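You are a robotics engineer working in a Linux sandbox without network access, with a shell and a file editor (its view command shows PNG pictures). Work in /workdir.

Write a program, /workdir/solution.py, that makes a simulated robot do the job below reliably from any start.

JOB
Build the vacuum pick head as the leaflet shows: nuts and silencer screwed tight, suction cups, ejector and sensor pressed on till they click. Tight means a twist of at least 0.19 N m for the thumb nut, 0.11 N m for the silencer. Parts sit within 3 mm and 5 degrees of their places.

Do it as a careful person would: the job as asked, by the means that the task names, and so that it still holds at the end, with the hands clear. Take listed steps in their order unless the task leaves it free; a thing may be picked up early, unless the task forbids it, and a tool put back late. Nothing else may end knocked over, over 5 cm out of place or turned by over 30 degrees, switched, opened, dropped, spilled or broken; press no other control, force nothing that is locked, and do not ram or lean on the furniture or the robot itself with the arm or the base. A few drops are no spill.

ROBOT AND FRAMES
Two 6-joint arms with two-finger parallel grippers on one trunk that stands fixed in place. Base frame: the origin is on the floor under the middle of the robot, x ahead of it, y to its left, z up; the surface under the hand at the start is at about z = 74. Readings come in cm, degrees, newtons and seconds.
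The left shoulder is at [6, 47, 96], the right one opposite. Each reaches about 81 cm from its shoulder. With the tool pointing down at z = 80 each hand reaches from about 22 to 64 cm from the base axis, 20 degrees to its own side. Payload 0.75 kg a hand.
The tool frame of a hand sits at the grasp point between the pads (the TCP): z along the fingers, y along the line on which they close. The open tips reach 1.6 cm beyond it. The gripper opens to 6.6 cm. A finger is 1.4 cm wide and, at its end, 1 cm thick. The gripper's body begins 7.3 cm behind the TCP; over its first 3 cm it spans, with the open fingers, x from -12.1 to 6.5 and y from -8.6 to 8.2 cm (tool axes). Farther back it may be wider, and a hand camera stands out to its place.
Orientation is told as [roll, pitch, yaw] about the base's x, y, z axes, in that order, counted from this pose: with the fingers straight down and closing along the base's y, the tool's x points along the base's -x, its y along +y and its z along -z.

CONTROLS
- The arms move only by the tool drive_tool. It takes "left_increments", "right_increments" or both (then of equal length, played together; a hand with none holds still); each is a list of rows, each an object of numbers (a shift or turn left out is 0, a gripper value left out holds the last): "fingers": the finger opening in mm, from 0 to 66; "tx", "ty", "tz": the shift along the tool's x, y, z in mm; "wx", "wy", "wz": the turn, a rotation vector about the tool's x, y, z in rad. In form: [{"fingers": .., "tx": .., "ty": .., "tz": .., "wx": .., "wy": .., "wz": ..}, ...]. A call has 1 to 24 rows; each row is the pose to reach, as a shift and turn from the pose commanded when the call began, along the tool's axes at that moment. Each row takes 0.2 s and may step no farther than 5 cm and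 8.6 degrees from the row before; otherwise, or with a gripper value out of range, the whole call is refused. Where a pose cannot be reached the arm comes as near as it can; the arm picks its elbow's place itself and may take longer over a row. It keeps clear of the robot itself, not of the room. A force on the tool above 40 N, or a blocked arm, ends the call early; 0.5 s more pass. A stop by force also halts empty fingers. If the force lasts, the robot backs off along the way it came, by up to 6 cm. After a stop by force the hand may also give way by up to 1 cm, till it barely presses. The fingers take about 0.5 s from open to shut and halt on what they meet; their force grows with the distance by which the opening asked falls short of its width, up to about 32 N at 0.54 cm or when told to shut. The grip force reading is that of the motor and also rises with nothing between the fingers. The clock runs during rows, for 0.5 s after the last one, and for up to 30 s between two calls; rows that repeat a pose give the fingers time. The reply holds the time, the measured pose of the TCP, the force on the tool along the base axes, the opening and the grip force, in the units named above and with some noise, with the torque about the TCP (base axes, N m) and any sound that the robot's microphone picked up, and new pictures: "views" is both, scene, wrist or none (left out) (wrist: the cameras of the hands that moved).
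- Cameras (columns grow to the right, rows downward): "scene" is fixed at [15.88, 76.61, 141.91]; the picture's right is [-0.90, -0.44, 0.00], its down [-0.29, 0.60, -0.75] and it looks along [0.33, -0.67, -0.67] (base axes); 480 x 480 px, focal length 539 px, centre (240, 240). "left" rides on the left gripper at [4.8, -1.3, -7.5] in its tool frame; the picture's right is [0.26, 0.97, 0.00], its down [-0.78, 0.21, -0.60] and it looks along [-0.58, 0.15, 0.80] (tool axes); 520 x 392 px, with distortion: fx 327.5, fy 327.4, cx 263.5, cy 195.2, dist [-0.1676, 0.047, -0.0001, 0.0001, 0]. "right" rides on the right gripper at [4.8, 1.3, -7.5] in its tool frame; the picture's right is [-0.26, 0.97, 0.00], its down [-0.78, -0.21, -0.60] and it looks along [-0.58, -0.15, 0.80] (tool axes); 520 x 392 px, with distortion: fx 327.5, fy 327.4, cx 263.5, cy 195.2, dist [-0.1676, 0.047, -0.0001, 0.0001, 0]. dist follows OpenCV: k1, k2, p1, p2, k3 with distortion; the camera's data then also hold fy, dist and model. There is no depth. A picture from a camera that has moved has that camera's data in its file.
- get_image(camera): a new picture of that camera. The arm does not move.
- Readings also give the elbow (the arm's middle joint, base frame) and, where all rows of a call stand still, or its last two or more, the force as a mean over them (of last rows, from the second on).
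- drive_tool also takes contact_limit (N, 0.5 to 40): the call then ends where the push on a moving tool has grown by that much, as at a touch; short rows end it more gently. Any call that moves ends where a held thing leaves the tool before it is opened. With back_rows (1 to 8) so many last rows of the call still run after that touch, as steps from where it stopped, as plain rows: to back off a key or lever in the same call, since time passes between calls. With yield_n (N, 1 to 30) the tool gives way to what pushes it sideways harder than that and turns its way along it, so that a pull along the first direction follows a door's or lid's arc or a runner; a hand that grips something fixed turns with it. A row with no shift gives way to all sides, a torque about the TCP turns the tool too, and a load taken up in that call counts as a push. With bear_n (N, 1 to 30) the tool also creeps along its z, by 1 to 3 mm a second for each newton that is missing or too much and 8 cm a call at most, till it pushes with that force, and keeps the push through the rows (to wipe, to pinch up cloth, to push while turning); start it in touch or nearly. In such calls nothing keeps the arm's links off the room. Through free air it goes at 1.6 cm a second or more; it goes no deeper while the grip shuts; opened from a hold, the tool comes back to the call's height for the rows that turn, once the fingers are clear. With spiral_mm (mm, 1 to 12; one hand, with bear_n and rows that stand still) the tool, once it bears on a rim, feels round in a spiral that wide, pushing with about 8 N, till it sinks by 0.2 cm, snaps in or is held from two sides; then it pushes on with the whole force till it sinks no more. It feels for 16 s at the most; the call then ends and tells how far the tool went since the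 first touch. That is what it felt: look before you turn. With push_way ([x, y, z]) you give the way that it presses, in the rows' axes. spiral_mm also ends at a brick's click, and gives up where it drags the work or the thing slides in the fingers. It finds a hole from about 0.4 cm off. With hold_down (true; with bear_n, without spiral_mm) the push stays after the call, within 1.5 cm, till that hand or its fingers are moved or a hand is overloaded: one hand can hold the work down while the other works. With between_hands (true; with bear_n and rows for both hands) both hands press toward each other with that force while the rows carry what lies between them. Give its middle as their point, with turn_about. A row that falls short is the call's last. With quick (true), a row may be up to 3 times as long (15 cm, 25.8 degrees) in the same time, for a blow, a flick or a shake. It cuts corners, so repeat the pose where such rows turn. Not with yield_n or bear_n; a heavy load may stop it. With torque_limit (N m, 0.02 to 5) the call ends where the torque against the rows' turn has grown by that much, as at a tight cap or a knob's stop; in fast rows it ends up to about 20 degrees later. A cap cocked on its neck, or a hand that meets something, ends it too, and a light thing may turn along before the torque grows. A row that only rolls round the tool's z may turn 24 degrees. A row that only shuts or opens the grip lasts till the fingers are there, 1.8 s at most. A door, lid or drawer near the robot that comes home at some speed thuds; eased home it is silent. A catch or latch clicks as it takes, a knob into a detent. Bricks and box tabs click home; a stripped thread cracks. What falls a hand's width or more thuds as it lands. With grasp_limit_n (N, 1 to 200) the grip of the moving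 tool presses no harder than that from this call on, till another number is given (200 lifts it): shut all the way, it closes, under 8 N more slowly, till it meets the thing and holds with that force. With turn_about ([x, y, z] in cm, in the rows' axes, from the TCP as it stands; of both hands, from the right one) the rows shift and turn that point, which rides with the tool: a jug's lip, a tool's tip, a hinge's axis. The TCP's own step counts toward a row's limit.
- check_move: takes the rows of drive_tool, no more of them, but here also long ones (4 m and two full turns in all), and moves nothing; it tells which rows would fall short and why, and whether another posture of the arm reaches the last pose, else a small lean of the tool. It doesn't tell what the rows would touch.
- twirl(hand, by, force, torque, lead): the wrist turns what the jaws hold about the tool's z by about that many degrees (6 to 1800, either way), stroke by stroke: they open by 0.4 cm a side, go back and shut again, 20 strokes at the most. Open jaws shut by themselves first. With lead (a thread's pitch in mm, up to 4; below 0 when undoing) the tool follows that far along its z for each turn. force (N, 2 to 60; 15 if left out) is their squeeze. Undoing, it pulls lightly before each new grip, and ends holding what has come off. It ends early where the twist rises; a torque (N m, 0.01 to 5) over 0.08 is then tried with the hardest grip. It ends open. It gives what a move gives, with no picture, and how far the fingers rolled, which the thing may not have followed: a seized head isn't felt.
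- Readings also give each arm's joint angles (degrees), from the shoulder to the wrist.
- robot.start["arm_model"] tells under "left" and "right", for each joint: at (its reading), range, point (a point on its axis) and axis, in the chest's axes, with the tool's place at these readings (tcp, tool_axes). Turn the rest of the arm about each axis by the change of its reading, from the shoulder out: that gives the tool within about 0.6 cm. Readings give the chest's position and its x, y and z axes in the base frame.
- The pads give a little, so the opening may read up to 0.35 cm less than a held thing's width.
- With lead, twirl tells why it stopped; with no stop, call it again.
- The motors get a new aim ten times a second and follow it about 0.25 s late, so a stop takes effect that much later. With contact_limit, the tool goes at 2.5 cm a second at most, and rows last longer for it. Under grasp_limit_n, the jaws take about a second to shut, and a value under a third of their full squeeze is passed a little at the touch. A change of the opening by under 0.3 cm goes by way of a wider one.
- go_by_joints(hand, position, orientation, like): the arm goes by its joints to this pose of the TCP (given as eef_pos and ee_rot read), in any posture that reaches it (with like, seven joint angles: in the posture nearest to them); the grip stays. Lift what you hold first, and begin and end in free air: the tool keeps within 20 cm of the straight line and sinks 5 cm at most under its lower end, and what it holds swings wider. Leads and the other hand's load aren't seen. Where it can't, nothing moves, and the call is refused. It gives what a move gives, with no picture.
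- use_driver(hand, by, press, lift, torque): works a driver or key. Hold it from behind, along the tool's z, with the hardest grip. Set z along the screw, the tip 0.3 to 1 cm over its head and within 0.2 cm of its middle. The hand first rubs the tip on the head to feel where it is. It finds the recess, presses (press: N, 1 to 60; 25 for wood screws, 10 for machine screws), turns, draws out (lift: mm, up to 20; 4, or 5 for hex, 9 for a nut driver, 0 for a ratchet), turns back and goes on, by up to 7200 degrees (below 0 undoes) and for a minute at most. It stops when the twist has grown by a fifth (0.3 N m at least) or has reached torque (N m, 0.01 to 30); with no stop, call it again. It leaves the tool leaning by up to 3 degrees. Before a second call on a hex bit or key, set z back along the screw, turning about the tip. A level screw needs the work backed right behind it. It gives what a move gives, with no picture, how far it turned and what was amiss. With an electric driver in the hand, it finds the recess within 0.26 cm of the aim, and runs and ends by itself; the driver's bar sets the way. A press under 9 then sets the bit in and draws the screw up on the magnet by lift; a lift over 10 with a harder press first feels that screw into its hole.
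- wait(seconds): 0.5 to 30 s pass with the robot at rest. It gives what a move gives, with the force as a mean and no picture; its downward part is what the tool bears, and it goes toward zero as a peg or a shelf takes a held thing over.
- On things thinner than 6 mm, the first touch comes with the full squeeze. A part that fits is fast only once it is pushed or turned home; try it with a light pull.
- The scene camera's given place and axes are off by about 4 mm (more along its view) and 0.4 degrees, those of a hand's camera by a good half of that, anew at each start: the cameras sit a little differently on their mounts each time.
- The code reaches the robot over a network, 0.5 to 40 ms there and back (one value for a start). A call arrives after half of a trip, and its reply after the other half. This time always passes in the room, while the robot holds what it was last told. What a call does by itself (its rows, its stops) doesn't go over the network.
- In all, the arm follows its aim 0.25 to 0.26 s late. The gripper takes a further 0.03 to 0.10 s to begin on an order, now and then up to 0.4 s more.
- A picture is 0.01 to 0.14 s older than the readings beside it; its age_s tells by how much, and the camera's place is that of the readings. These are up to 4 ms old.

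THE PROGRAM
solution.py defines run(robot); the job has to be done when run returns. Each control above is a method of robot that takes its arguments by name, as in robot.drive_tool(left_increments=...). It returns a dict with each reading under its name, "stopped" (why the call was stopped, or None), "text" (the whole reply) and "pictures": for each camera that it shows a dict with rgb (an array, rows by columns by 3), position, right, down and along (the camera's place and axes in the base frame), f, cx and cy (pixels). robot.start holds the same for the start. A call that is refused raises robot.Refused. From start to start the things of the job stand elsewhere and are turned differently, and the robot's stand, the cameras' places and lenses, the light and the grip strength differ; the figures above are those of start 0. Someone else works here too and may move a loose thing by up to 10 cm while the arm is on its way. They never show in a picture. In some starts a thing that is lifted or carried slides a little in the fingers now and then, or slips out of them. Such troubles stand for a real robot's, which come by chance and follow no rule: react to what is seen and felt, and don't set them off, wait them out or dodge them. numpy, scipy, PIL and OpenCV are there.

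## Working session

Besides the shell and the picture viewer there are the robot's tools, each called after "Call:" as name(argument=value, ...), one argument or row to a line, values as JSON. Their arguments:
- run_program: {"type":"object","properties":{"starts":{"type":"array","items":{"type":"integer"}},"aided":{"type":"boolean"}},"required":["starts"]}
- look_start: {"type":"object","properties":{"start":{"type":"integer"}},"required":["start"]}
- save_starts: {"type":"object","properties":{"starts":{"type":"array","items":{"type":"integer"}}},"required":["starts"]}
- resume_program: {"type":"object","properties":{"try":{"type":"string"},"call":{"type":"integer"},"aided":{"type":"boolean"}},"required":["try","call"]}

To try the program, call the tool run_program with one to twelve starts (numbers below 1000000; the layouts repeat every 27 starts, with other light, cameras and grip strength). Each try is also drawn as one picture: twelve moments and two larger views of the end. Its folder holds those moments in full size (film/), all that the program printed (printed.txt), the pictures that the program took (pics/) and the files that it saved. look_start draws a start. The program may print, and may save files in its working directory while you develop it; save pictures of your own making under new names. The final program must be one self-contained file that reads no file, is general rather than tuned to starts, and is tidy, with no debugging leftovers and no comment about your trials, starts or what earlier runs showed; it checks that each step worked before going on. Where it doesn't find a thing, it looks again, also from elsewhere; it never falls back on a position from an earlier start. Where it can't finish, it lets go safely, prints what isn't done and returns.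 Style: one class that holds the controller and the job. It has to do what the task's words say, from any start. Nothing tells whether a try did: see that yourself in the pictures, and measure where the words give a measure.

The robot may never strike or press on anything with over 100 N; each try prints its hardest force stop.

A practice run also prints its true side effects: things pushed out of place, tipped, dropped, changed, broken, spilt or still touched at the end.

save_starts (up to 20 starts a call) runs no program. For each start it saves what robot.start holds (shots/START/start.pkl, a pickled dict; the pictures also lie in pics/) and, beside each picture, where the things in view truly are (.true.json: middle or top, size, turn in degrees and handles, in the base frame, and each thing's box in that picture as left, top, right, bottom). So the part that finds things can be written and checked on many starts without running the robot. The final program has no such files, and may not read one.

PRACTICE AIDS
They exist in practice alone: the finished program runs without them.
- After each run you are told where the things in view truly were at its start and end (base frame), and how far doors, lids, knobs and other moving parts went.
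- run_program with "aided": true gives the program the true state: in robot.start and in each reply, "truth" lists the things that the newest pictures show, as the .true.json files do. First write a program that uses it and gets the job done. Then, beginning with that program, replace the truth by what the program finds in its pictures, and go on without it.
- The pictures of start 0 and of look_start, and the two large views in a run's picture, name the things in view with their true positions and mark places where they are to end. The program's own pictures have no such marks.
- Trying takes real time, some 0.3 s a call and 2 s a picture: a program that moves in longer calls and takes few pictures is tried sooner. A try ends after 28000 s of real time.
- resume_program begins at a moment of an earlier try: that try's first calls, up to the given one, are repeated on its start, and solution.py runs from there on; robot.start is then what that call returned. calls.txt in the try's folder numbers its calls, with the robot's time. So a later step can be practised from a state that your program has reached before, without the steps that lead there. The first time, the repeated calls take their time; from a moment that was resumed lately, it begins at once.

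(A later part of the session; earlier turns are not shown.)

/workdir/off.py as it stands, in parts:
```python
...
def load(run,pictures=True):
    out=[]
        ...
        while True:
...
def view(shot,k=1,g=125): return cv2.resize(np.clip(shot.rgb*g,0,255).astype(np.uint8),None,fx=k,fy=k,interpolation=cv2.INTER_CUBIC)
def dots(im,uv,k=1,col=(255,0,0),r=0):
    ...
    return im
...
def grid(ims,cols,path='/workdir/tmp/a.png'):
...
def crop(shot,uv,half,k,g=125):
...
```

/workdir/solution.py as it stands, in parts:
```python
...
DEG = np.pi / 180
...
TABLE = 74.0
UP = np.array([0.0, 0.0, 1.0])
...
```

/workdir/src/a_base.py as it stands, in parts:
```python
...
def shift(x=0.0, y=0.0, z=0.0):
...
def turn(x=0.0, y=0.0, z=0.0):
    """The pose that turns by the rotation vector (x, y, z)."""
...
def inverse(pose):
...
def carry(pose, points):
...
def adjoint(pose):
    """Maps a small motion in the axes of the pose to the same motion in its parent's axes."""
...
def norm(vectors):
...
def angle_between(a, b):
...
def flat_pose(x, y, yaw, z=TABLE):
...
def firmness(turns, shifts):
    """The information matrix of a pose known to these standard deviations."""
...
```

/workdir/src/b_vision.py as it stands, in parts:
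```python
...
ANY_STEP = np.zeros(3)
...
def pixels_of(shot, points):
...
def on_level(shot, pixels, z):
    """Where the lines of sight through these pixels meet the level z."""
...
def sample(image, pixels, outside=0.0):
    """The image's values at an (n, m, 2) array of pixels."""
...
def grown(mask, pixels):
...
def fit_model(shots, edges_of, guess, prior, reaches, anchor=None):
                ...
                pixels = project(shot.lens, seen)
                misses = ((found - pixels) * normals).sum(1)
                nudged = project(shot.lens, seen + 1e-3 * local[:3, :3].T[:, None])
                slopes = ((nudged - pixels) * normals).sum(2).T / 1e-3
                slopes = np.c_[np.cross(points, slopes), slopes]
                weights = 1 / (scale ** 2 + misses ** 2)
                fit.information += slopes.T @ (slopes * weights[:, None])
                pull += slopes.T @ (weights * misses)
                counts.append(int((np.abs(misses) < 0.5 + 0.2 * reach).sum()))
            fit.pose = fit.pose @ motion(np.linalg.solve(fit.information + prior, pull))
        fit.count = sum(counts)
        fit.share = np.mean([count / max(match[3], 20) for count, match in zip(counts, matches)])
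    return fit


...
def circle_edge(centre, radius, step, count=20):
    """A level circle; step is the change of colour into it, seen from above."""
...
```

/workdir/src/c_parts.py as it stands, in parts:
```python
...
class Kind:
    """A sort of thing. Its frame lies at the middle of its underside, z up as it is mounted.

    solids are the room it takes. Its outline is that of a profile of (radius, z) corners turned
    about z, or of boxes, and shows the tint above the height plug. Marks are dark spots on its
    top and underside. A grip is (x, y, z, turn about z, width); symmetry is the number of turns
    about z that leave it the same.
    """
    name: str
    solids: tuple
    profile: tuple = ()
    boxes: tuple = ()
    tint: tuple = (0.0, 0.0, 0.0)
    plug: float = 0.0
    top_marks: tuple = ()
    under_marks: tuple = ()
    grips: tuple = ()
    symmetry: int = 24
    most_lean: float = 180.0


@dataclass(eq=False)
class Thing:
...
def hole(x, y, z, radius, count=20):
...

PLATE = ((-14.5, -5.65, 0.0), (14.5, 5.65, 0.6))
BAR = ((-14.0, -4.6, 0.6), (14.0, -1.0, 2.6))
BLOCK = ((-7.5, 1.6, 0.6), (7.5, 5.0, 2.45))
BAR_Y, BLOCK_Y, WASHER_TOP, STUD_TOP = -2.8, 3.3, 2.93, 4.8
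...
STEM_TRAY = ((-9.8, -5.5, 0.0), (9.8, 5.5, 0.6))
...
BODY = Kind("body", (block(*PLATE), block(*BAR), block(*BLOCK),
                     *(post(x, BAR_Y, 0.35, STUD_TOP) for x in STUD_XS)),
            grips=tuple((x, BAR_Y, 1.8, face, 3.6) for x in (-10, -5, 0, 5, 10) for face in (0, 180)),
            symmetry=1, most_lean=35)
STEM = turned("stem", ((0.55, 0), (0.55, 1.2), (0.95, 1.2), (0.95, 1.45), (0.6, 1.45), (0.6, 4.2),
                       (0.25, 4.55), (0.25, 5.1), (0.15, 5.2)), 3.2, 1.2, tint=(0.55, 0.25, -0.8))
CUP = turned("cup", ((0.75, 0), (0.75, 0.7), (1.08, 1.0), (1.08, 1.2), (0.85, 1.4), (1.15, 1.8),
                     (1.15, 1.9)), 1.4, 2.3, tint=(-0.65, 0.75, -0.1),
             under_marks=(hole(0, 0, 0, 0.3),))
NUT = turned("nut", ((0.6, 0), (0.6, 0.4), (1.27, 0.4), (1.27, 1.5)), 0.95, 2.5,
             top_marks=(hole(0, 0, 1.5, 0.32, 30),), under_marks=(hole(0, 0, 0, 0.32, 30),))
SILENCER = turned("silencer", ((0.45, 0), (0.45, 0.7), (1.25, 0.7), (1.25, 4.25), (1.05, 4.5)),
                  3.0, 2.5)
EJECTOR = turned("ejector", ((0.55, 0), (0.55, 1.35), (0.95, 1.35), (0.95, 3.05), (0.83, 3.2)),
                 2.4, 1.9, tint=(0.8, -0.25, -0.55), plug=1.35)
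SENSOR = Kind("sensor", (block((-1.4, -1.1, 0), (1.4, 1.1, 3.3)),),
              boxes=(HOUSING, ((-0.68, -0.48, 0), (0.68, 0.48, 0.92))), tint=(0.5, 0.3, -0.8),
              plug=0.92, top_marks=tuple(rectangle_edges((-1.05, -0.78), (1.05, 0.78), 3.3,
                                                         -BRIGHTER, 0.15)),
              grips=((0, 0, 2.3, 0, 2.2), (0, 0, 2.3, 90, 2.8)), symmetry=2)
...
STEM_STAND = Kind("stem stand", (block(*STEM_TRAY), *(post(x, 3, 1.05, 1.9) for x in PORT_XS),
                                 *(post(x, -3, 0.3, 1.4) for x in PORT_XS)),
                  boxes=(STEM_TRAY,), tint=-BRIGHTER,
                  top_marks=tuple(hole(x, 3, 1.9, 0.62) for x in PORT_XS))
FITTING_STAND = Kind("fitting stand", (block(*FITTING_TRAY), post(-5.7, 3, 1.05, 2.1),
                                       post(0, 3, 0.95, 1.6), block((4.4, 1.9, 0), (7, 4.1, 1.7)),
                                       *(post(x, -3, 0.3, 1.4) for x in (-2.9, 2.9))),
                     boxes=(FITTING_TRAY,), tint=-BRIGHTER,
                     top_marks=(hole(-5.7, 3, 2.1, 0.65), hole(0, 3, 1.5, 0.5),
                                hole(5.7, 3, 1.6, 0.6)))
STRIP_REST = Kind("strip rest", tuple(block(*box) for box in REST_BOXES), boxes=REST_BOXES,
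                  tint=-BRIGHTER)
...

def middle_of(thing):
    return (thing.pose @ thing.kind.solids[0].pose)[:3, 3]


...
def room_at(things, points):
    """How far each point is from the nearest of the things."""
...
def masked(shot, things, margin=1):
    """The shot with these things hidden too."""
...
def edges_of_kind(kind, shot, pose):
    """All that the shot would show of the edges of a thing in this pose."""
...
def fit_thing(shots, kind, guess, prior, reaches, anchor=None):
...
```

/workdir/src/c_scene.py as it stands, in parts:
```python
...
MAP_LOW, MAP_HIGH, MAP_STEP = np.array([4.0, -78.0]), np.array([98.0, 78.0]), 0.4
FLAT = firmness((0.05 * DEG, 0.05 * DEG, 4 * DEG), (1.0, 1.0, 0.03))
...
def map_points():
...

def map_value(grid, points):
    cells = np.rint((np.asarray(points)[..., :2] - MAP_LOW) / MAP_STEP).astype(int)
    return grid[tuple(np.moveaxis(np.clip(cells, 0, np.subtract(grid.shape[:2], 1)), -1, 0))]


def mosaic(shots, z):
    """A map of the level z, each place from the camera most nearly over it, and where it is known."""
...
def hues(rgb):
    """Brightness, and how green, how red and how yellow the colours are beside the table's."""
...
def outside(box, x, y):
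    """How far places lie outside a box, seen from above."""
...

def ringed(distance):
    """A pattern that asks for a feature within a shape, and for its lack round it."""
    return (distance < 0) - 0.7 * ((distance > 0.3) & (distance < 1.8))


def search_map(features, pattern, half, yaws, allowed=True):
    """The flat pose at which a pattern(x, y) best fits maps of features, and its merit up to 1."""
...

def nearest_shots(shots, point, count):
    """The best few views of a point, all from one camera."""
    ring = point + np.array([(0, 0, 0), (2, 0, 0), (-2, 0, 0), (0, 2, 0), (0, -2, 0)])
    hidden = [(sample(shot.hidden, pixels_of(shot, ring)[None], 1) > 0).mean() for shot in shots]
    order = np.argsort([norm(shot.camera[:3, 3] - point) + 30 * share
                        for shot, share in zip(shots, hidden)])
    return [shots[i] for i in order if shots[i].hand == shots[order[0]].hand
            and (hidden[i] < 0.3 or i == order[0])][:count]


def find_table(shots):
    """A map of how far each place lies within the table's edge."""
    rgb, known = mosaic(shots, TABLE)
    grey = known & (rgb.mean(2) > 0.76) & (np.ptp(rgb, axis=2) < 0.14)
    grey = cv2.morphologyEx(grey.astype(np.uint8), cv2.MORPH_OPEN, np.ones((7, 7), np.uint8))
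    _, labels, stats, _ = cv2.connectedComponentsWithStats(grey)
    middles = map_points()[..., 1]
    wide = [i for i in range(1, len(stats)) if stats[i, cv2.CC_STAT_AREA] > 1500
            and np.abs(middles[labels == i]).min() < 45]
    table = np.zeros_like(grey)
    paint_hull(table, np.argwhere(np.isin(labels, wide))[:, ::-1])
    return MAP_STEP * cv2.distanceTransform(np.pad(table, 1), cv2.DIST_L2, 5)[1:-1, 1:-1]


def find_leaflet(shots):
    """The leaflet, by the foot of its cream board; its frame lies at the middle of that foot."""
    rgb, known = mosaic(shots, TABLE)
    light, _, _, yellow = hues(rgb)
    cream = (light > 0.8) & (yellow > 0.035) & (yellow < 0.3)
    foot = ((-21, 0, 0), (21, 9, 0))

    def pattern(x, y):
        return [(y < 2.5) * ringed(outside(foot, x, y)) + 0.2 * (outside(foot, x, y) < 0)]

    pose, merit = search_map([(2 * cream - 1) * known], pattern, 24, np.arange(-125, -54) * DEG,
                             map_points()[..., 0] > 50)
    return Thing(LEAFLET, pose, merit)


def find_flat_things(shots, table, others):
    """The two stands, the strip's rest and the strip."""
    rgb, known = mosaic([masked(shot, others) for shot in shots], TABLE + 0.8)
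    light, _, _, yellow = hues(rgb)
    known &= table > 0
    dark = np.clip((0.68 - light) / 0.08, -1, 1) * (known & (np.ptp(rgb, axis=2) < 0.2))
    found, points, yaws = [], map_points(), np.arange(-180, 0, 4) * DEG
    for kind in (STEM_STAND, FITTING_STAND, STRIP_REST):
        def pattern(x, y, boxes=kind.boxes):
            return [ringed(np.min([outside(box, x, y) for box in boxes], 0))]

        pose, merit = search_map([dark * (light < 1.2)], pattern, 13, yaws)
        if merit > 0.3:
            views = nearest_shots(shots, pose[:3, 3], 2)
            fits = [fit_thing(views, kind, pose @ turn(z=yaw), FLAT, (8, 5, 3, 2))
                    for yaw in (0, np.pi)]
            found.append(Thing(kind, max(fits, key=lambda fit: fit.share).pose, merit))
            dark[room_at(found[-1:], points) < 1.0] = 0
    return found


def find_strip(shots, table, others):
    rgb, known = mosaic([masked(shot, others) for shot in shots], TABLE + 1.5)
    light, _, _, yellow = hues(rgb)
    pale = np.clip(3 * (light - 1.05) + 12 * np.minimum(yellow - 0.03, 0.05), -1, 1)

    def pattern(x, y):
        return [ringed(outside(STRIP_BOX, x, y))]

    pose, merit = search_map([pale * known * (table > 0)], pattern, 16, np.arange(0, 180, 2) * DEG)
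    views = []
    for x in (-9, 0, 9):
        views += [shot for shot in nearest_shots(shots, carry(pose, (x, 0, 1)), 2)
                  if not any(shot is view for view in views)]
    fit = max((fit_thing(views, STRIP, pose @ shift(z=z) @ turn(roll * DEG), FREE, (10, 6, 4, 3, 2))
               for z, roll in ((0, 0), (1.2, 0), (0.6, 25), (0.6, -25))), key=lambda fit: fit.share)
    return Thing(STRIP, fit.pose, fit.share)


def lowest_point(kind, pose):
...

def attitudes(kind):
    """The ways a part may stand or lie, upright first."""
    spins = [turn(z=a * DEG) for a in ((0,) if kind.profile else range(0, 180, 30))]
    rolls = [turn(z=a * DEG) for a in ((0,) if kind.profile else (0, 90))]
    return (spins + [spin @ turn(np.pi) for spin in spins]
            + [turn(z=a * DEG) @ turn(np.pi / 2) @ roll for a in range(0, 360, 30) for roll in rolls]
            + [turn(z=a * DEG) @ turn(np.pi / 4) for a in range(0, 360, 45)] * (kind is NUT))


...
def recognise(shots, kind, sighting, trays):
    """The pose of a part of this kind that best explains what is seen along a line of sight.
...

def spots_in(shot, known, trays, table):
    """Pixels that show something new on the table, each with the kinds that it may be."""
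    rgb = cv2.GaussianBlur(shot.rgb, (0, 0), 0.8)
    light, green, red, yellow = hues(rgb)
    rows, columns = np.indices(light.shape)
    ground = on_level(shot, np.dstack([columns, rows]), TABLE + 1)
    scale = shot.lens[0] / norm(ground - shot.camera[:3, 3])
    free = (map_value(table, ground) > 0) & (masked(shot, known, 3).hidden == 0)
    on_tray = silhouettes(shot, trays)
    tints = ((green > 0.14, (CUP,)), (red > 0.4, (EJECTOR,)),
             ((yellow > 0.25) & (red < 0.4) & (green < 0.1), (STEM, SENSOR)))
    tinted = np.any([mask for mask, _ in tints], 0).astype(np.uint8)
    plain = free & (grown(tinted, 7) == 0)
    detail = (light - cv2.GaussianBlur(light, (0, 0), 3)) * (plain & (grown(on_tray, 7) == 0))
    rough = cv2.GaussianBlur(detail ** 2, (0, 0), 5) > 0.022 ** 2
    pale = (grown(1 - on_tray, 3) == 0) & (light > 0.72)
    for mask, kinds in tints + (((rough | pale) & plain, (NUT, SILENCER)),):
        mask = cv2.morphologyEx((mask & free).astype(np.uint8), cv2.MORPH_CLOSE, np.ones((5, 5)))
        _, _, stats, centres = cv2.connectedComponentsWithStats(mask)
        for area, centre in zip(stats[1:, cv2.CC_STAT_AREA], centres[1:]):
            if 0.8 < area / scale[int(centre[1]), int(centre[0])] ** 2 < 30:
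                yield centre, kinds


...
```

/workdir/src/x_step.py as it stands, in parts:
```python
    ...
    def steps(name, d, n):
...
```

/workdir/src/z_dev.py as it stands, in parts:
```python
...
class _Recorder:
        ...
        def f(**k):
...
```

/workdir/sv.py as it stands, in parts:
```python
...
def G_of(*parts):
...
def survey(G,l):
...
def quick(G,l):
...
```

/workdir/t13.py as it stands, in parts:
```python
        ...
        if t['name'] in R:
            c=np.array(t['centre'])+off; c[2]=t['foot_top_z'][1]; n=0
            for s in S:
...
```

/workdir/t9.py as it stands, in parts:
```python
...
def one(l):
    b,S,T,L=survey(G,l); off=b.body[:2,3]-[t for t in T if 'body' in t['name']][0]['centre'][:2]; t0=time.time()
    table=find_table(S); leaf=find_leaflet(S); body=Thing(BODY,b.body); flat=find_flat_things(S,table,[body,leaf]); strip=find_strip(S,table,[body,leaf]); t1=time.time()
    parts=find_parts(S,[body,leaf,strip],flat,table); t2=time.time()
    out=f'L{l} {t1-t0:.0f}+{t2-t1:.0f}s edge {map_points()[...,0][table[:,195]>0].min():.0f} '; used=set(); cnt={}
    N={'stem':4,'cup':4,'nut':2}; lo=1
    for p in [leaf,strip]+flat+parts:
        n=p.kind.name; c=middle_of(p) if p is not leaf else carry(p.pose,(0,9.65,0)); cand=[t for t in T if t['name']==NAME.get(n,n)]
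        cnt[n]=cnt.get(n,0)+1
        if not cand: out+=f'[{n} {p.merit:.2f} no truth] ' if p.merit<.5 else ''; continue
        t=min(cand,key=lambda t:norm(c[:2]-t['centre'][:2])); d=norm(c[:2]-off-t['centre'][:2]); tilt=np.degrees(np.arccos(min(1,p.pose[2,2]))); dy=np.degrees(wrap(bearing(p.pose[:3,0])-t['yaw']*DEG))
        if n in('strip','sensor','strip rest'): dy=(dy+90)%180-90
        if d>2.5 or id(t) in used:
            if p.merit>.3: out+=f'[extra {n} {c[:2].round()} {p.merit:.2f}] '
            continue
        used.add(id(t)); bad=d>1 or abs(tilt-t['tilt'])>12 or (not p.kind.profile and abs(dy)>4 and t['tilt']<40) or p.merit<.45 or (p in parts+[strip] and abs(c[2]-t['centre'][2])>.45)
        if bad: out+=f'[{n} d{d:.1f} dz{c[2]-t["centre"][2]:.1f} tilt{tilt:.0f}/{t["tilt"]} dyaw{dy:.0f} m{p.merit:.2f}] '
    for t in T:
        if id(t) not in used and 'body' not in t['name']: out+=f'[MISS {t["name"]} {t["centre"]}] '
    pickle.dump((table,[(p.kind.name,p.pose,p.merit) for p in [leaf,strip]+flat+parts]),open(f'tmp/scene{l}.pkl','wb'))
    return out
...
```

View /workdir/tmp/a.png

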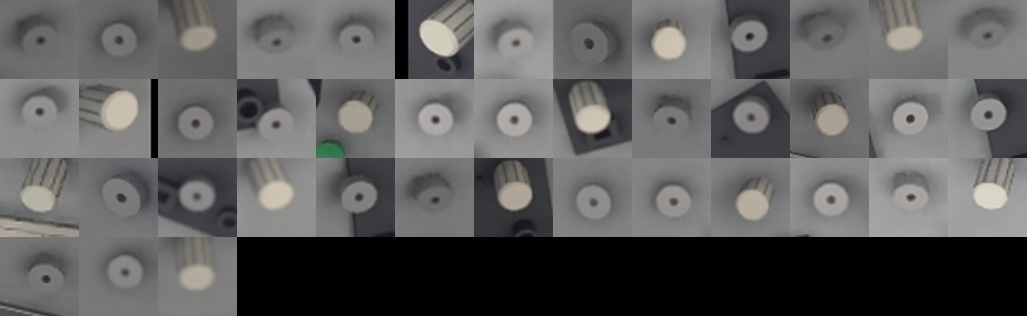

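```bash
cd /workdir && python3 - <<'EOF'
import re
s=open('src/c_scene.py').read()
a=s.index('def find_table(shots):'); b=s.index('def find_leaflet(shots):')
s=s[:a]+'''def find_table(shots):
    """The box of the table's top, as far back as the arms have work to do."""
    rgb, known = mosaic(shots, TABLE)
    light = np.ma.array(rgb.mean(2), mask=~known)
    x, y = map_points()[:, 0, 0], map_points()[0, :, 1]
    ahead = np.ma.median(light[:, np.abs(y) < 45], axis=1).filled(0)
    rise = (ahead[2:] - ahead[:-2]) * (x[1:-1] < 34) * (ahead[2:] > 0.7)
    near = x[1:-1][rise.argmax()]
    beside = np.ma.median(light[(x > near + 2) & (x < 80)], axis=0).filled(0) < 0.55
    return ((near, y[beside & (y < -45)].max(initial=-65), 0),
            (82.0, y[beside & (y > 45)].min(initial=65), 0))


'''+s[b:]
a=s.index('def find_flat_things('); b=s.index('def find_strip(')
s=s[:a]+'''def find_stands(shots, table, others):
    """The two stands and the strip's rest."""
    shots = [masked(shot, others) for shot in shots]
    rgb, known = mosaic(shots, TABLE + 0.8)
    points = map_points()
    known &= (outside(table, points[..., 0], points[..., 1]) < 0) & (np.ptp(rgb, axis=2) < 0.2)
    dark = np.clip((0.66 - rgb.mean(2)) / 0.08, -1, 1) * known

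    def search(kind):
        def pattern(x, y):
            return [ringed(np.min([outside(box, x, y) for box in kind.boxes], 0))]

        return search_map([dark], pattern, 13, np.arange(-180, 0, 4) * DEG)

    def fitted(kind, pose):
        views = nearest_shots(shots, pose[:3, 3], 2)
        fits = [fit_thing(views, kind, pose @ turn(z=yaw), FLAT, (10, 6, 3, 2)) for yaw in (0, np.pi)]
        return max((Thing(kind, fit.pose, fit.share) for fit in fits), key=merit_of)

    found = []
    for kinds in ((STEM_STAND, FITTING_STAND),) * 2 + ((STRIP_REST,),):
        kinds = [kind for kind in kinds if all(kind is not stand.kind for stand in found)]
        pose, merit = search(kinds[-1])
        if merit > 0.2:
            found.append(max((fitted(kind, pose) for kind in kinds), key=merit_of))
            dark[room_at(found[-1:], points) < 1.0] = 0
    return found


'''+s[b:]
s=s.replace('''    pose, merit = search_map([pale * known * (table > 0)], pattern, 16, np.arange(0, 180, 2) * DEG)''','''    known &= outside(table, *np.moveaxis(map_points()[..., :2], -1, 0)) < 0
    pose, _ = search_map([pale * known], pattern, 16, np.arange(0, 180, 2) * DEG)''')
a=s.index('def spots_in('); 
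s=s[:a]+'''def blobs_of(mask, scale, least):
    """The middles of the patches that have about a part's size."""
    mask = cv2.morphologyEx(mask.astype(np.uint8), cv2.MORPH_CLOSE, np.ones((3, 3), np.uint8))
    _, _, stats, middles = cv2.connectedComponentsWithStats(mask)
    return [middle for area, middle in zip(stats[1:, cv2.CC_STAT_AREA], middles[1:])
            if least < area / scale[int(middle[1]), int(middle[0])] ** 2 < 30]


def bores_in(shot, light, free):
    """Pixels that are dark amid an even, lighter ring of a nut's size."""
    soft = cv2.GaussianBlur(light, (0, 0), 1.0)
    darkest = (soft == cv2.erode(soft, np.ones((7, 7), np.uint8))) & free
    darkest &= cv2.morphologyEx(soft, cv2.MORPH_BLACKHAT, np.ones((21, 21), np.uint8)) > 0.08
    pixels = np.argwhere(darkest)[:, ::-1]
    if not len(pixels):
        return []
    rings = on_level(shot, pixels, TABLE + 1.6)[:, None] + hole(0, 0, 0, 0.8, 12)[0]
    around = np.sort(sample(light, pixels_of(shot, rings)), 1)
    dimmest, brightest, inside = around[:, 1], around[:, -2], light[darkest]
    return pixels[(inside < 0.85 * dimmest) & (dimmest > 0.6)
                  & (brightest - dimmest < 0.8 * (dimmest - inside))]


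def spots_in(shot, known, table):
    """Pixels that show something new on the table, each with the kinds that it may be."""
    light, green, red, yellow = hues(cv2.GaussianBlur(shot.rgb, (0, 0), 0.8))
    ground = on_level(shot, np.dstack(np.indices(light.shape)[::-1]), TABLE + 1)
    scale = shot.lens[0] / norm(ground - shot.camera[:3, 3])
    free = (outside(table, ground[..., 0], ground[..., 1]) < 0) & (scale > 5)
    free &= masked(shot, known, 3).hidden == 0
    tints = ((green > 0.14, (CUP,)), (red > 0.4, (EJECTOR,)),
             ((yellow > 0.22) & (red < 0.4) & (green < 0.1), (STEM, SENSOR)))
    plain = free & (grown(np.any([mask for mask, _ in tints], 0).astype(np.uint8), 4) == 0)
    spots = [(pixel, kinds) for mask, kinds in tints for pixel in blobs_of(mask & free, scale, 0.8)]
    cream = plain & (yellow > 0.045) & (light > 0.85)
    spots += [(pixel, (SILENCER,)) for pixel in blobs_of(cream, scale, 1.5)]
    return spots + [(pixel, (NUT,)) for pixel in bores_in(shot, light, plain)]


def find_parts(shots, known, stands, table):
    """The small loose parts that the shots show, the likeliest first."""
    spots = [(shot, pixel, kinds) for shot in shots for pixel, kinds in spots_in(shot, known, table)]

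    def awkwardness(spot):
        shot, pixel, kinds = spot
        place = on_level(shot, pixel, TABLE + 1.5)
        return (NUT in kinds, view_cost(shot, place))

    parts = []
    for shot, pixel, kinds in sorted(spots, key=awkwardness):
        line = np.array([on_level(shot, pixel, TABLE + z) for z in np.arange(0.5, 4.6, 0.5)])
        if room_at([part for part in parts if part.merit > 0.35], line).min() > 0.5:
            views = [shot] + [view for view in nearest_shots(shots, line[2], 3)
                              if view is not shot and view.hand == shot.hand][:1]
            parts.append(max((recognise(views, kind, partial(on_level, shot, pixel), stands)
                              for kind in kinds), key=merit_of))
    return sorted(parts, key=merit_of, reverse=True)
'''
a=s.index('def nearest_shots('); b=s.index('def find_table(')
s=s[:a]+'''def view_cost(shot, point):
    """The camera's distance from a point, and much more where it is partly hidden."""
    ring = pixels_of(shot, point + hole(0, 0, 0, 2.2, 8)[0])
    return norm(shot.camera[:3, 3] - point) + 200 * (sample(shot.hidden, ring[None], 1) > 0).mean()


def nearest_shots(shots, point, count):
    """The best few views of a point, all from one camera."""
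    costs = [view_cost(shot, point) for shot in shots]
    order = np.argsort(costs)
    return [shots[i] for i in order if shots[i].hand == shots[order[0]].hand
            and (costs[i] < 90 or i == order[0])][:count]


'''+s[b:]
s=s.replace('trays','stands')
open('src/c_scene.py','w').write(s)
s=open('src/c_parts.py').read()
s=s.replace('''((0.75, 0), (0.75, 0.7), (1.08, 1.0), (1.08, 1.2), (0.85, 1.4), (1.15, 1.8),
                     (1.15, 1.9))''','''((0.75, 0), (0.75, 0.7), (1.13, 1.0), (1.13, 1.2), (0.85, 1.4), (1.18, 1.8),
                     (1.18, 1.9))''').replace("(0.6, 1.45), (0.6, 4.2),\n                       (0.25, 4.55)","(0.6, 1.45), (0.6, 4.4),\n                       (0.25, 4.6)").replace("(0.95, 3.05), (0.83, 3.2)","(0.94, 3.0), (0.8, 3.2)")
s=s.replace('''def middle_of(thing):''','''def merit_of(thing):
    return thing.merit


def middle_of(thing):''')
open('src/c_parts.py','w').write(s)
s=open('src/b_vision.py').read()
s=s.replace('''                counts.append(int((np.abs(misses) < 0.5 + 0.2 * reach).sum()))''','''                allowed = 0.45 + 0.2 * reach + 0.025 * shot.lens[0] / norm(seen)
                counts.append(int((np.abs(misses) < allowed).sum()))''')
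open('src/b_vision.py','w').write(s)
s=open('t9.py').read()
s=s.replace("b,S,T,L=survey(G,l); off=b.body[:2,3]-[t for t in T if 'body' in t['name']][0]['centre'][:2]; t0","S,T,B,off=quick(G,l); off=off[:2]; t0").replace("Thing(BODY,b.body); flat=find_flat_things(S,table,[body,leaf]); strip=find_strip(S,table,[body,leaf])","Thing(BODY,B); strip=find_strip(S,table,[body,leaf]); flat=find_stands(S,table,[body,leaf,strip])").replace("edge {map_points()[...,0][table[:,195]>0].min():.0f} ","tb {table[0][0]:.0f},{table[0][1]:.0f},{table[1][1]:.0f} ")
open('t9.py','w').write(s)
EOF
time python3 t9.py
```

```text
L0 3+10s tb 22,-60,64 [extra strip rest [ 52. -43.] 0.34] [stem d0.2 dz0.6 tilt0/0 dyaw155 m0.78] [silencer d1.6 dz-0.4 tilt68/0 dyaw-49 m0.60] [MISS strip rest [52.6, -34.7, 74.6]] 
L1 3+9s tb 21,-65,59 [silencer d0.3 dz0.4 tilt180/0 dyaw-61 m0.61] 
L2 3+16s tb 27,-60,64 [nut d0.2 dz0.4 tilt40/0 dyaw153 m0.81] [MISS stem stand [50.5, 32.0, 74.9]] [MISS strip rest [59.3, -29.1, 74.6]] 
L3 3+10s tb 22,-65,58 [cup d0.2 dz0.6 tilt0/0 dyaw-6 m0.86] [silencer d0.1 dz0.0 tilt180/0 dyaw116 m0.81] [nut d0.7 dz0.2 tilt33/0 dyaw30 m0.75] [cup d0.6 dz-0.1 tilt0/88 dyaw120 m0.65] 
L4 3+11s tb 22,-65,60 [stem d1.1 dz0.5 tilt0/0 dyaw91 m0.77] [extra nut [36. 33.] 0.37] 
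L5 3+9s tb 21,-65,59 [extra nut [ 35. -33.] 0.33] 
L6 3+14s tb 26,-65,59 [nut d0.4 dz0.1 tilt20/0 dyaw39 m0.77] 
L7 2+8s tb 22,-65,50 [leaflet d1.0 dz-13.3 tilt0/0 dyaw0 m0.79] 
L8 2+8s tb 22,-65,59 [extra fitting stand [48. 23.] 0.57] [extra stem stand [ 41. -32.] 0.51] [cup d0.3 dz0.5 tilt63/71 dyaw18 m0.51] [MISS stem stand [48.2, 24.4, 74.9]] [MISS fitting stand [40.9, -33.0, 75.0]] 
L9 2+7s tb 26,-65,54 
L10 2+10s tb 19,-60,65 [ejector d0.4 dz-0.0 tilt180/0 dyaw80 m0.91] [cup d0.3 dz0.0 tilt53/0 dyaw32 m0.84] [silencer d0.2 dz0.0 tilt180/0 dyaw-115 m0.80] [extra stem [81. 43.] 0.48] [extra stem [ 82. -51.] 0.46] 
L11 2+9s tb 21,-65,59 [silencer d1.3 dz-0.6 tilt0/0 dyaw123 m0.60] [extra nut [42. 35.] 0.33] [extra nut [40. 29.] 0.32] 
L12 3+8s tb 26,-65,54 [silencer d0.3 dz0.5 tilt179/0 dyaw-69 m0.72] [extra nut [ 50. -37.] 0.50] 
L13 3+15s tb 26,-65,54 
L14 2+8s tb 21,-56,65 [strip d0.6 dz-0.1 tilt16/0 dyaw-1 m0.62] [silencer d1.0 dz-1.0 tilt89/0 dyaw-29 m0.58] [stem d1.2 dz-0.7 tilt0/0 dyaw-176 m0.47] 
L15 2+12s tb 22,-55,65 [extra nut [ 44. -22.] 0.48] [extra nut [47. 37.] 0.31] [extra nut [ 38. -25.] 0.30] 
L16 2+10s tb 21,-65,59 [leaflet d1.0 dz-13.3 tilt0/0 dyaw-1 m0.79] [stem stand d0.4 dz-0.6 tilt0/0 dyaw179 m0.56] [stem d1.6 dz-1.6 tilt112/0 dyaw154 m0.89] [silencer d1.2 dz-0.5 tilt180/0 dyaw0 m0.65] [extra nut [ 37. -38.] 0.31] [extra nut [ 35. -32.] 0.31] 
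L17 3+13s tb 19,-65,60 [silencer d0.5 dz0.3 tilt179/0 dyaw-167 m0.77] [extra stem [ 82. -57.] 0.69] [extra sensor [85. 46.] 0.63] [extra stem [82. 40.] 0.48] 
L18 3+6s tb 22,-65,54 
L19 3+8s tb 26,-65,50 [fitting stand d0.3 dz-0.7 tilt0/0 dyaw-179 m0.69] [silencer d1.7 dz-1.3 tilt70/0 dyaw23 m0.47] [extra silencer [27. 47.] 0.40] 
L20 2+8s tb 26,-65,59 [strip d0.1 dz-0.0 tilt12/0 dyaw-0 m0.99] [silencer d1.0 dz-0.8 tilt180/0 dyaw154 m0.44] 
L21 2+12s tb 27,-65,54 [cup d0.1 dz0.4 tilt85/88 dyaw1 m0.39] 
L22 2+8s tb 22,-65,60 [strip d1.0 dz-0.2 tilt17/5 dyaw1 m0.66] [stem d0.3 dz-0.7 tilt0/0 dyaw-100 m0.81] 
L23 2+11s tb 27,-60,65 [nut d1.1 dz0.5 tilt51/0 dyaw34 m0.67] [cup d0.8 dz0.3 tilt69/0 dyaw118 m0.56] [stem d0.7 dz-0.1 tilt0/0 dyaw133 m0.44] 
L24 2+11s tb 21,-55,65 [stem d0.3 dz-0.5 tilt0/0 dyaw-98 m0.86] [extra nut [40. 28.] 0.37] 
L26 3+15s tb 27,-56,65 [cup d1.2 dz0.6 tilt57/0 dyaw143 m0.77] [stem d1.8 dz-2.0 tilt63/0 dyaw-103 m0.62] [stem d1.2 dz-0.0 tilt0/0 dyaw-103 m0.48] [extra sensor [28. 47.] 0.35] 
real	2m55.357s
user	5m27.965s
sys	0m3.628s
```

```bash
cd /workdir && cat > t14.py <<'EOF'
from sv import *
G=G_of('a_base','b_vision','c_parts','c_scene','d_ctrl'); globals().update({k:v for k,v in G.items() if k[0]!='_'})
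ims=[]
for l in (2,8,0):
    S,T,body,off=quick(G,l)
    for k in (STEM_STAND,FITTING_STAND,STRIP_REST):
        t=[t for t in T if t['name']==k.name][0]; P=flat_pose(*(t['centre']+off)[:2],t['yaw']*DEG)
        V=nearest_shots(S,P[:3,3],1); f=fit_thing(V,k,P,FLAT,(6,3,2)); s=V[0]; c=P[:3,3]; d=norm(c-s.camera[:3,3]); half=12*327/d
        im,m=crop(s,pixels_of(s,c),half,175/half,170); dots(im,m(pixels_of(s,carry(f.pose,edges_of_kind(k,s,f.pose)[0]))),col=(255,0,255)); ims.append(im[30:320,:348])
        u,v=pixels_of(s,c+(0,0,.5)).astype(int); print(l,k.name,t['size'],t['yaw'],round(f.share,2),s.rgb[v-3:v+3,u-3:u+3].mean())
grid(ims,3)
EOF
python3 t14.py
```

```text
2 stem stand [19.6, 11.0, 1.9] -90.0 1.0 0.7003807
2 fitting stand [17.0, 11.0, 2.1] -100.0 0.97 0.4467525
2 strip rest [11.2, 5.6, 1.2] -86.0 0.53 1.4331055
8 stem stand [19.6, 11.0, 1.9] -107.0 0.97 0.5476391
8 fitting stand [17.0, 11.0, 2.1] -88.0 0.97 0.58900285
8 strip rest [11.2, 5.6, 1.2] -85.0 0.57 1.6477684
0 stem stand [19.6, 11.0, 1.9] -90.0 1.0 0.48287398
0 fitting stand [17.0, 11.0, 2.1] -90.0 0.96 0.4400612
0 strip rest [11.2, 5.6, 1.2] -99.0 0.55 1.1281286
```

View /workdir/tmp/a.png

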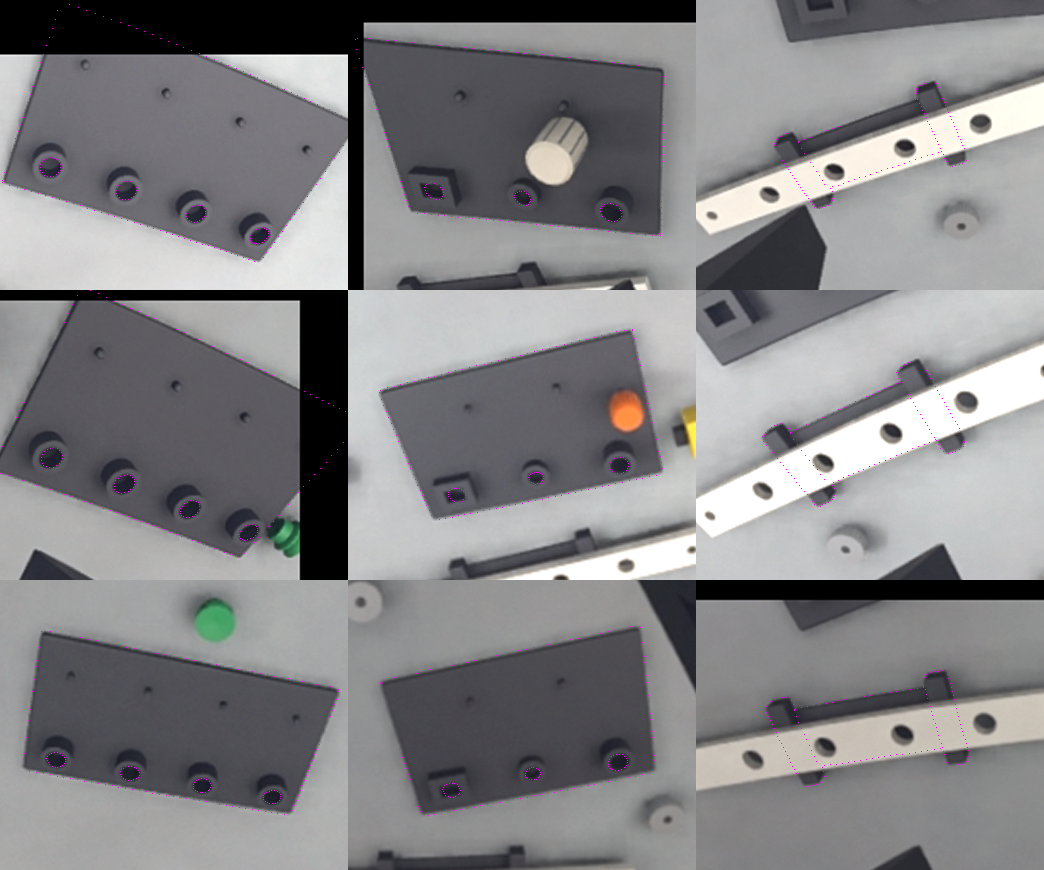

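```bash
cd /workdir && python3 - <<'EOF'
s=open('src/c_scene.py').read()
a=s.index('def find_stands('); b=s.index('def find_strip(')
s=s[:a]+'''def find_stand(shots, kind, table, others):
    """A dark stand of this kind: the likeliest dark patches are tried till its edges fit one."""
    shots = [masked(shot, others) for shot in shots]
    rgb, known = mosaic(shots, TABLE + 0.8)
    known &= over(table, map_points()) & (np.ptp(rgb, axis=2) < 0.2)
    tried, found = np.zeros_like(known), []

    def pattern(x, y):
        return [ringed(np.min([outside(box, x, y) for box in kind.boxes], 0))]

    for level in (0.66, 0.66, 0.8, 0.8, 0.55):
        dark = np.clip((level - rgb.mean(2)) / 0.08, -1, 1) * known
        pose, _ = search_map([dark], pattern, 13, np.arange(-180, 0, 4) * DEG, ~tried)
        views = nearest_shots(shots, pose[:3, 3], 2)
        for yaw in (0, np.pi):
            fit = fit_thing(views, kind, pose @ turn(z=yaw), FLAT, (12, 8, 5, 3, 2))
            found.append(Thing(kind, fit.pose, fit.share))
        if max(map(merit_of, found)) > 0.8:
            break
        tried = (level == 0.66) & (norm(map_points() - pose[:3, 3]) < 5) & ~tried.any()
    return max(found, key=merit_of)


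'''+s[b:]
s=s.replace('''    known &= outside(table, *np.moveaxis(map_points()[..., :2], -1, 0)) < 0
    pose, _ = search_map([pale * known]''','''    known &= over(table, map_points())
    pose, _ = search_map([pale * known]''')
s=s.replace('''def ringed(distance):''','''def over(box, points, margin=0.0):
    return outside(box, points[..., 0], points[..., 1]) < -margin


def ringed(distance):''')
s=s.replace("(outside(table, ground[..., 0], ground[..., 1]) < 0) & (scale > 5)","over(table, ground) & (scale > 5)")
s=s.replace('''def map_value(grid, points):
    cells = np.rint((np.asarray(points)[..., :2] - MAP_LOW) / MAP_STEP).astype(int)
    return grid[tuple(np.moveaxis(np.clip(cells, 0, np.subtract(grid.shape[:2], 1)), -1, 0))]


''','')
s=s.replace('''    """The best few views of a point, all from one camera."""
    costs = [view_cost(shot, point) for shot in shots]
    order = np.argsort(costs)
    return [shots[i] for i in order if shots[i].hand == shots[order[0]].hand
            and (costs[i] < 90 or i == order[0])][:count]''','''    """The best few views of a point."""
    costs = [view_cost(shot, point) for shot in shots]
    return [shots[i] for i in np.argsort(costs)[:count] if costs[i] <= max(90, min(costs))]''')
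a=s.index('def attitudes('); b=s.index('def blobs_of(')
s=s[:a]+'''def attitudes(kind, spins):
    """The ways a part may stand or lie, upright first, each turned in so many steps."""
    spins = [turn(z=2 * np.pi * i / spins) for i in range(spins)]
    standing = spins[:1] if kind.profile else spins[:len(spins) // 2]
    rolls = [np.eye(4)] + [turn(z=np.pi / 2)] * (not kind.profile)
    return (standing + [spin @ turn(np.pi) for spin in standing]
            + [spin @ turn(tilt * DEG) @ roll for spin in spins for tilt in kind.lying
               for roll in rolls])


def resting(kind, attitude, place, floor):
    """The pose of a part in this attitude with its middle over the place."""
    pose = shift(*place[:2]) @ attitude @ inverse(kind.solids[0].pose)
    return shift(z=floor - lowest_point(kind, pose)) @ pose


def floors_at(stands, place, margin):
    """The levels that a part may stand on at about this place."""
    depth = min([outside(stand.kind.boxes[0], *carry(inverse(stand.pose), place)[:2])
                 for stand in stands if stand.kind is not STRIP_REST], default=99)
    return [TABLE] * bool(depth > -margin) + [TABLE + STEM_TRAY[1][2]] * bool(depth < margin)


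def oddity(part, stands):
    """How much less likely this pose of a part is than standing upright."""
    tilt = angle_between(part.pose[:3, 2], UP) / DEG
    lowest = lowest_point(part.kind, part.pose)
    afloat = min(abs(lowest - floor) for floor in floors_at(stands, middle_of(part), 0.7))
    askew = min(abs(tilt - usual) for usual in (0, 180) + part.kind.lying)
    return 0.12 * (tilt > 10) + 0.4 * max(afloat - 0.15, 0) + 0.01 * max(askew - 8, 0)


def recognise(shots, kind, sighting, stands):
    """The pose of a part of this kind that best explains what is seen along a line of sight.

    sighting(z) gives the place where that line crosses the level z.
    """
    reach = min(0.9 * shots[0].lens[0] / norm(shots[0].camera[:3, 3] - sighting(TABLE)), 16)
    found = []
    for attitude in attitudes(kind, 12):
        standing = abs(attitude[2, 2]) > 0.99
        if attitude[2, 2] < 0.99 and max(map(merit_of, found)) > 0.78:
            break
        for floor in floors_at(stands, sighting(TABLE + 1.8), 1.5):
            middle = sighting(middle_of(Thing(kind, resting(kind, attitude, (0, 0), floor)))[2])
            guess = resting(kind, attitude, middle, floor)
            to_part = adjoint(inverse(guess) @ shift(*middle))
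            tilt = 0.2 * DEG if standing else 3 * DEG
            prior = firmness((tilt, tilt, 20 * DEG), (1, 1, 0.05 if standing else 0.1))
            fit = fit_thing(shots, kind, guess, np.linalg.inv(to_part @ np.linalg.inv(prior) @ to_part.T),
                            (reach, reach * 0.7, reach * 0.4, 3, 2))
            found.append(Thing(kind, fit.pose, fit.share - oddity(Thing(kind, fit.pose), stands)))
    return max(found, key=merit_of)


'''+s[b:]
s=s.replace('''    cream = plain & (yellow > 0.045) & (light > 0.85)''','''    cream = plain & (yellow > 0.04) & (light > 0.6)''').replace("np.ones((3, 3), np.uint8))\n    _, _, stats, middles","np.ones((5, 5), np.uint8))\n    _, _, stats, middles")
s=s.replace('''[view for view in nearest_shots(shots, line[2], 3)
                              if view is not shot and view.hand == shot.hand][:1]''','''[view for view in nearest_shots(shots, line[2], 2) if view is not shot][:1]''')
s=s.replace("(82.0, y[","(79.0, y[")
open('src/c_scene.py','w').write(s)
s=open('src/c_parts.py').read()
s=s.replace("    most_lean: float = 180.0\n","    most_lean: float = 180.0\n    lying: tuple = (90,)\n")
s=s.replace("3.2, 1.2, tint=(0.55, 0.25, -0.8))","3.2, 1.2, tint=(0.55, 0.25, -0.8),\n              lying=(97,))")
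s=s.replace("             under_marks=(hole(0, 0, 0, 0.3),))","             under_marks=(hole(0, 0, 0, 0.3), rim(0, 0.75)), lying=(88, 70))")
s=s.replace("under_marks=(hole(0, 0, 0, 0.32, 30),))","under_marks=(hole(0, 0, 0, 0.32, 30), rim(0, 0.6)),\n             lying=(90, 40))")
s=s.replace("                  3.0, 2.5)","                  3.0, 2.5, top_marks=(rim(4.5, 1.05),), under_marks=(rim(0, 0.45),))")
s=s.replace("tint=(0.8, -0.25, -0.55), plug=1.35)","tint=(0.8, -0.25, -0.55), plug=1.35, under_marks=(hole(0, 0, 0, 0.55),))")
s=s.replace('''

PLATE = (''','''

def rim(z, radius):
    return circle_edge((0, 0, z), radius, ANY_STEP)


PLATE = (''')
open('src/c_parts.py','w').write(s)
s=open('t9.py').read()
s=s.replace("flat=find_stands(S,table,[body,leaf,strip])","flat=[]\n    for k in (STEM_STAND,FITTING_STAND,STRIP_REST): flat.append(find_stand(S,k,table,[body,leaf,strip]+flat))\n    0").replace("bad=d>1 or","bad=d>.7+.5*(p is leaf) or")
open('t9.py','w').write(s)
EOF
time python3 t9.py
```

```text
L0 5+12s tb 22,-60,64 [extra silencer [21. 52.] 0.41] 
L1 4+12s tb 21,-65,59 
L2 3+27s tb 27,-60,64 [nut d0.3 dz0.4 tilt38/0 dyaw137 m0.77] 
L3 3+18s tb 22,-65,58 [cup d0.7 dz0.4 tilt59/0 dyaw114 m0.73] [cup d0.5 dz-0.1 tilt0/88 dyaw121 m0.66] 
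L4 4+19s tb 22,-65,60 [cup d0.3 dz0.3 tilt61/0 dyaw-149 m0.70] [stem d1.1 dz0.3 tilt0/0 dyaw84 m0.64] [extra nut [36. 33.] 0.32] 
L5 5+13s tb 21,-65,59 [extra nut [ 35. -33.] 0.31] 
L6 3+17s tb 26,-65,59 [silencer d1.7 dz-0.9 tilt82/0 dyaw-83 m0.63] 
L7 4+10s tb 22,-65,50 
L8 3+15s tb 22,-65,59 
L9 4+10s tb 26,-65,54 
L10 4+17s tb 19,-60,65 [strip d0.8 dz-0.2 tilt5/5 dyaw1 m0.84] [cup d0.7 dz-0.1 tilt0/0 dyaw-21 m0.88] [sensor d0.7 dz0.1 tilt0/0 dyaw2 m0.85] 
L11 3+16s tb 21,-65,59 [extra nut [40. 34.] 0.33] 
L12 6+15s tb 26,-65,54 [extra silencer [25. 39.] 0.37] [extra nut [ 49. -37.] 0.35] 
L13 6+34s tb 26,-65,54 [extra sensor [27. 46.] 0.32] 
L14 3+12s tb 21,-56,65 [strip d0.6 dz-0.1 tilt16/0 dyaw-1 m0.62] [cup d0.5 dz0.3 tilt88/88 dyaw-4 m0.41] 
L15 5+25s tb 22,-55,65 [extra nut [ 44. -22.] 0.43] 
L16 4+18s tb 21,-65,59 [extra silencer [20. 49.] 0.34] 
L17 3+13s tb 19,-65,60 [sensor d0.8 dz-0.0 tilt95/90 dyaw-5 m0.72] 
L18 3+10s tb 22,-65,54 [extra silencer [21. 44.] 0.30] 
L19 3+9s tb 26,-65,50 [fitting stand d0.3 dz-0.7 tilt0/0 dyaw-179 m0.69] [extra silencer [27. 47.] 0.40] 
L20 3+11s tb 26,-65,59 [strip d0.1 dz-0.0 tilt12/0 dyaw-0 m0.99] [stem d0.1 dz-0.1 tilt100/97 dyaw-149 m0.42] 
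L21 3+17s tb 27,-65,54 [cup d0.1 dz0.2 tilt75/88 dyaw3 m0.37] 
L22 4+11s tb 22,-65,60 [strip d1.0 dz-0.2 tilt17/5 dyaw1 m0.66] [cup d0.8 dz0.0 tilt0/0 dyaw42 m0.59] 
L23 4+13s tb 27,-60,65 [cup d0.8 dz-0.0 tilt0/0 dyaw74 m0.90] [nut d1.3 dz0.6 tilt90/0 dyaw22 m0.56] [stem d0.7 dz-0.0 tilt0/0 dyaw135 m0.46] 
L24 4+13s tb 21,-55,65 
L26 5+12s tb 27,-56,65 [stem stand d0.7 dz-0.5 tilt0/0 dyaw-1 m0.79] [stem d0.8 dz-0.0 tilt0/0 dyaw136 m0.96] [cup d0.9 dz0.2 tilt0/0 dyaw-152 m0.83] [stem d1.2 dz-0.0 tilt0/0 dyaw-90 m0.49] 
real	4m18.899s
user	8m11.458s
sys	0m4.636s
```

```bash
cd /workdir && cat > t15.py <<'EOF'
from sv import *
G=G_of('a_base','b_vision','c_parts','c_scene','d_ctrl'); globals().update({k:v for k,v in G.items() if k[0]!='_'})
K={k.name:k for k in (STEM,CUP,NUT,SILENCER,EJECTOR,SENSOR)}; ims=[]
for l in (3,4,8,14,15,17,20,21,5):
    S,T,body,off=quick(G,l); table,P=pickle.load(open(f'tmp/scene{l}.pkl','rb'))
    for t in T:
        if t['tilt']>35:
            c=t['centre']+off; n,p,m=min([x for x in P if x[0] in K],key=lambda x:norm(x[1][:3,3]-c)); print(l,n,t['tilt'],t['foot_top_z'],round(m,2))
            for s in nearest_shots(S,c,2):
                d=norm(c-s.camera[:3,3]); half=3.2*327/d; im,mm=crop(s,pixels_of(s,c),half,88/half,140); dots(im,mm(pixels_of(s,carry(p,edges_of_kind(K[n],s,p)[0])))[::2],col=(255,0,255)); cv2.putText(im,str(l),(2,12),0,.45,(255,255,0)); ims.append(im[:175,:175])
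grid(ims,6)
EOF
python3 t15.py
```

```text
3 cup 71 [73.2, 76.9] 0.61
3 cup 88 [73.7, 76.5] 0.66
4 cup 88 [73.8, 76.4] 0.64
8 sensor 90 [74.0, 76.2] 0.58
8 cup 71 [73.2, 76.9] 0.45
14 cup 88 [73.4, 76.8] 0.41
15 cup 88 [73.5, 76.7] 0.63
17 sensor 90 [74.0, 76.8] 0.72
20 stem 97 [73.4, 76.2] 0.42
21 cup 88 [73.5, 76.7] 0.37
5 nut 43 [73.4, 76.6] 0.74
```

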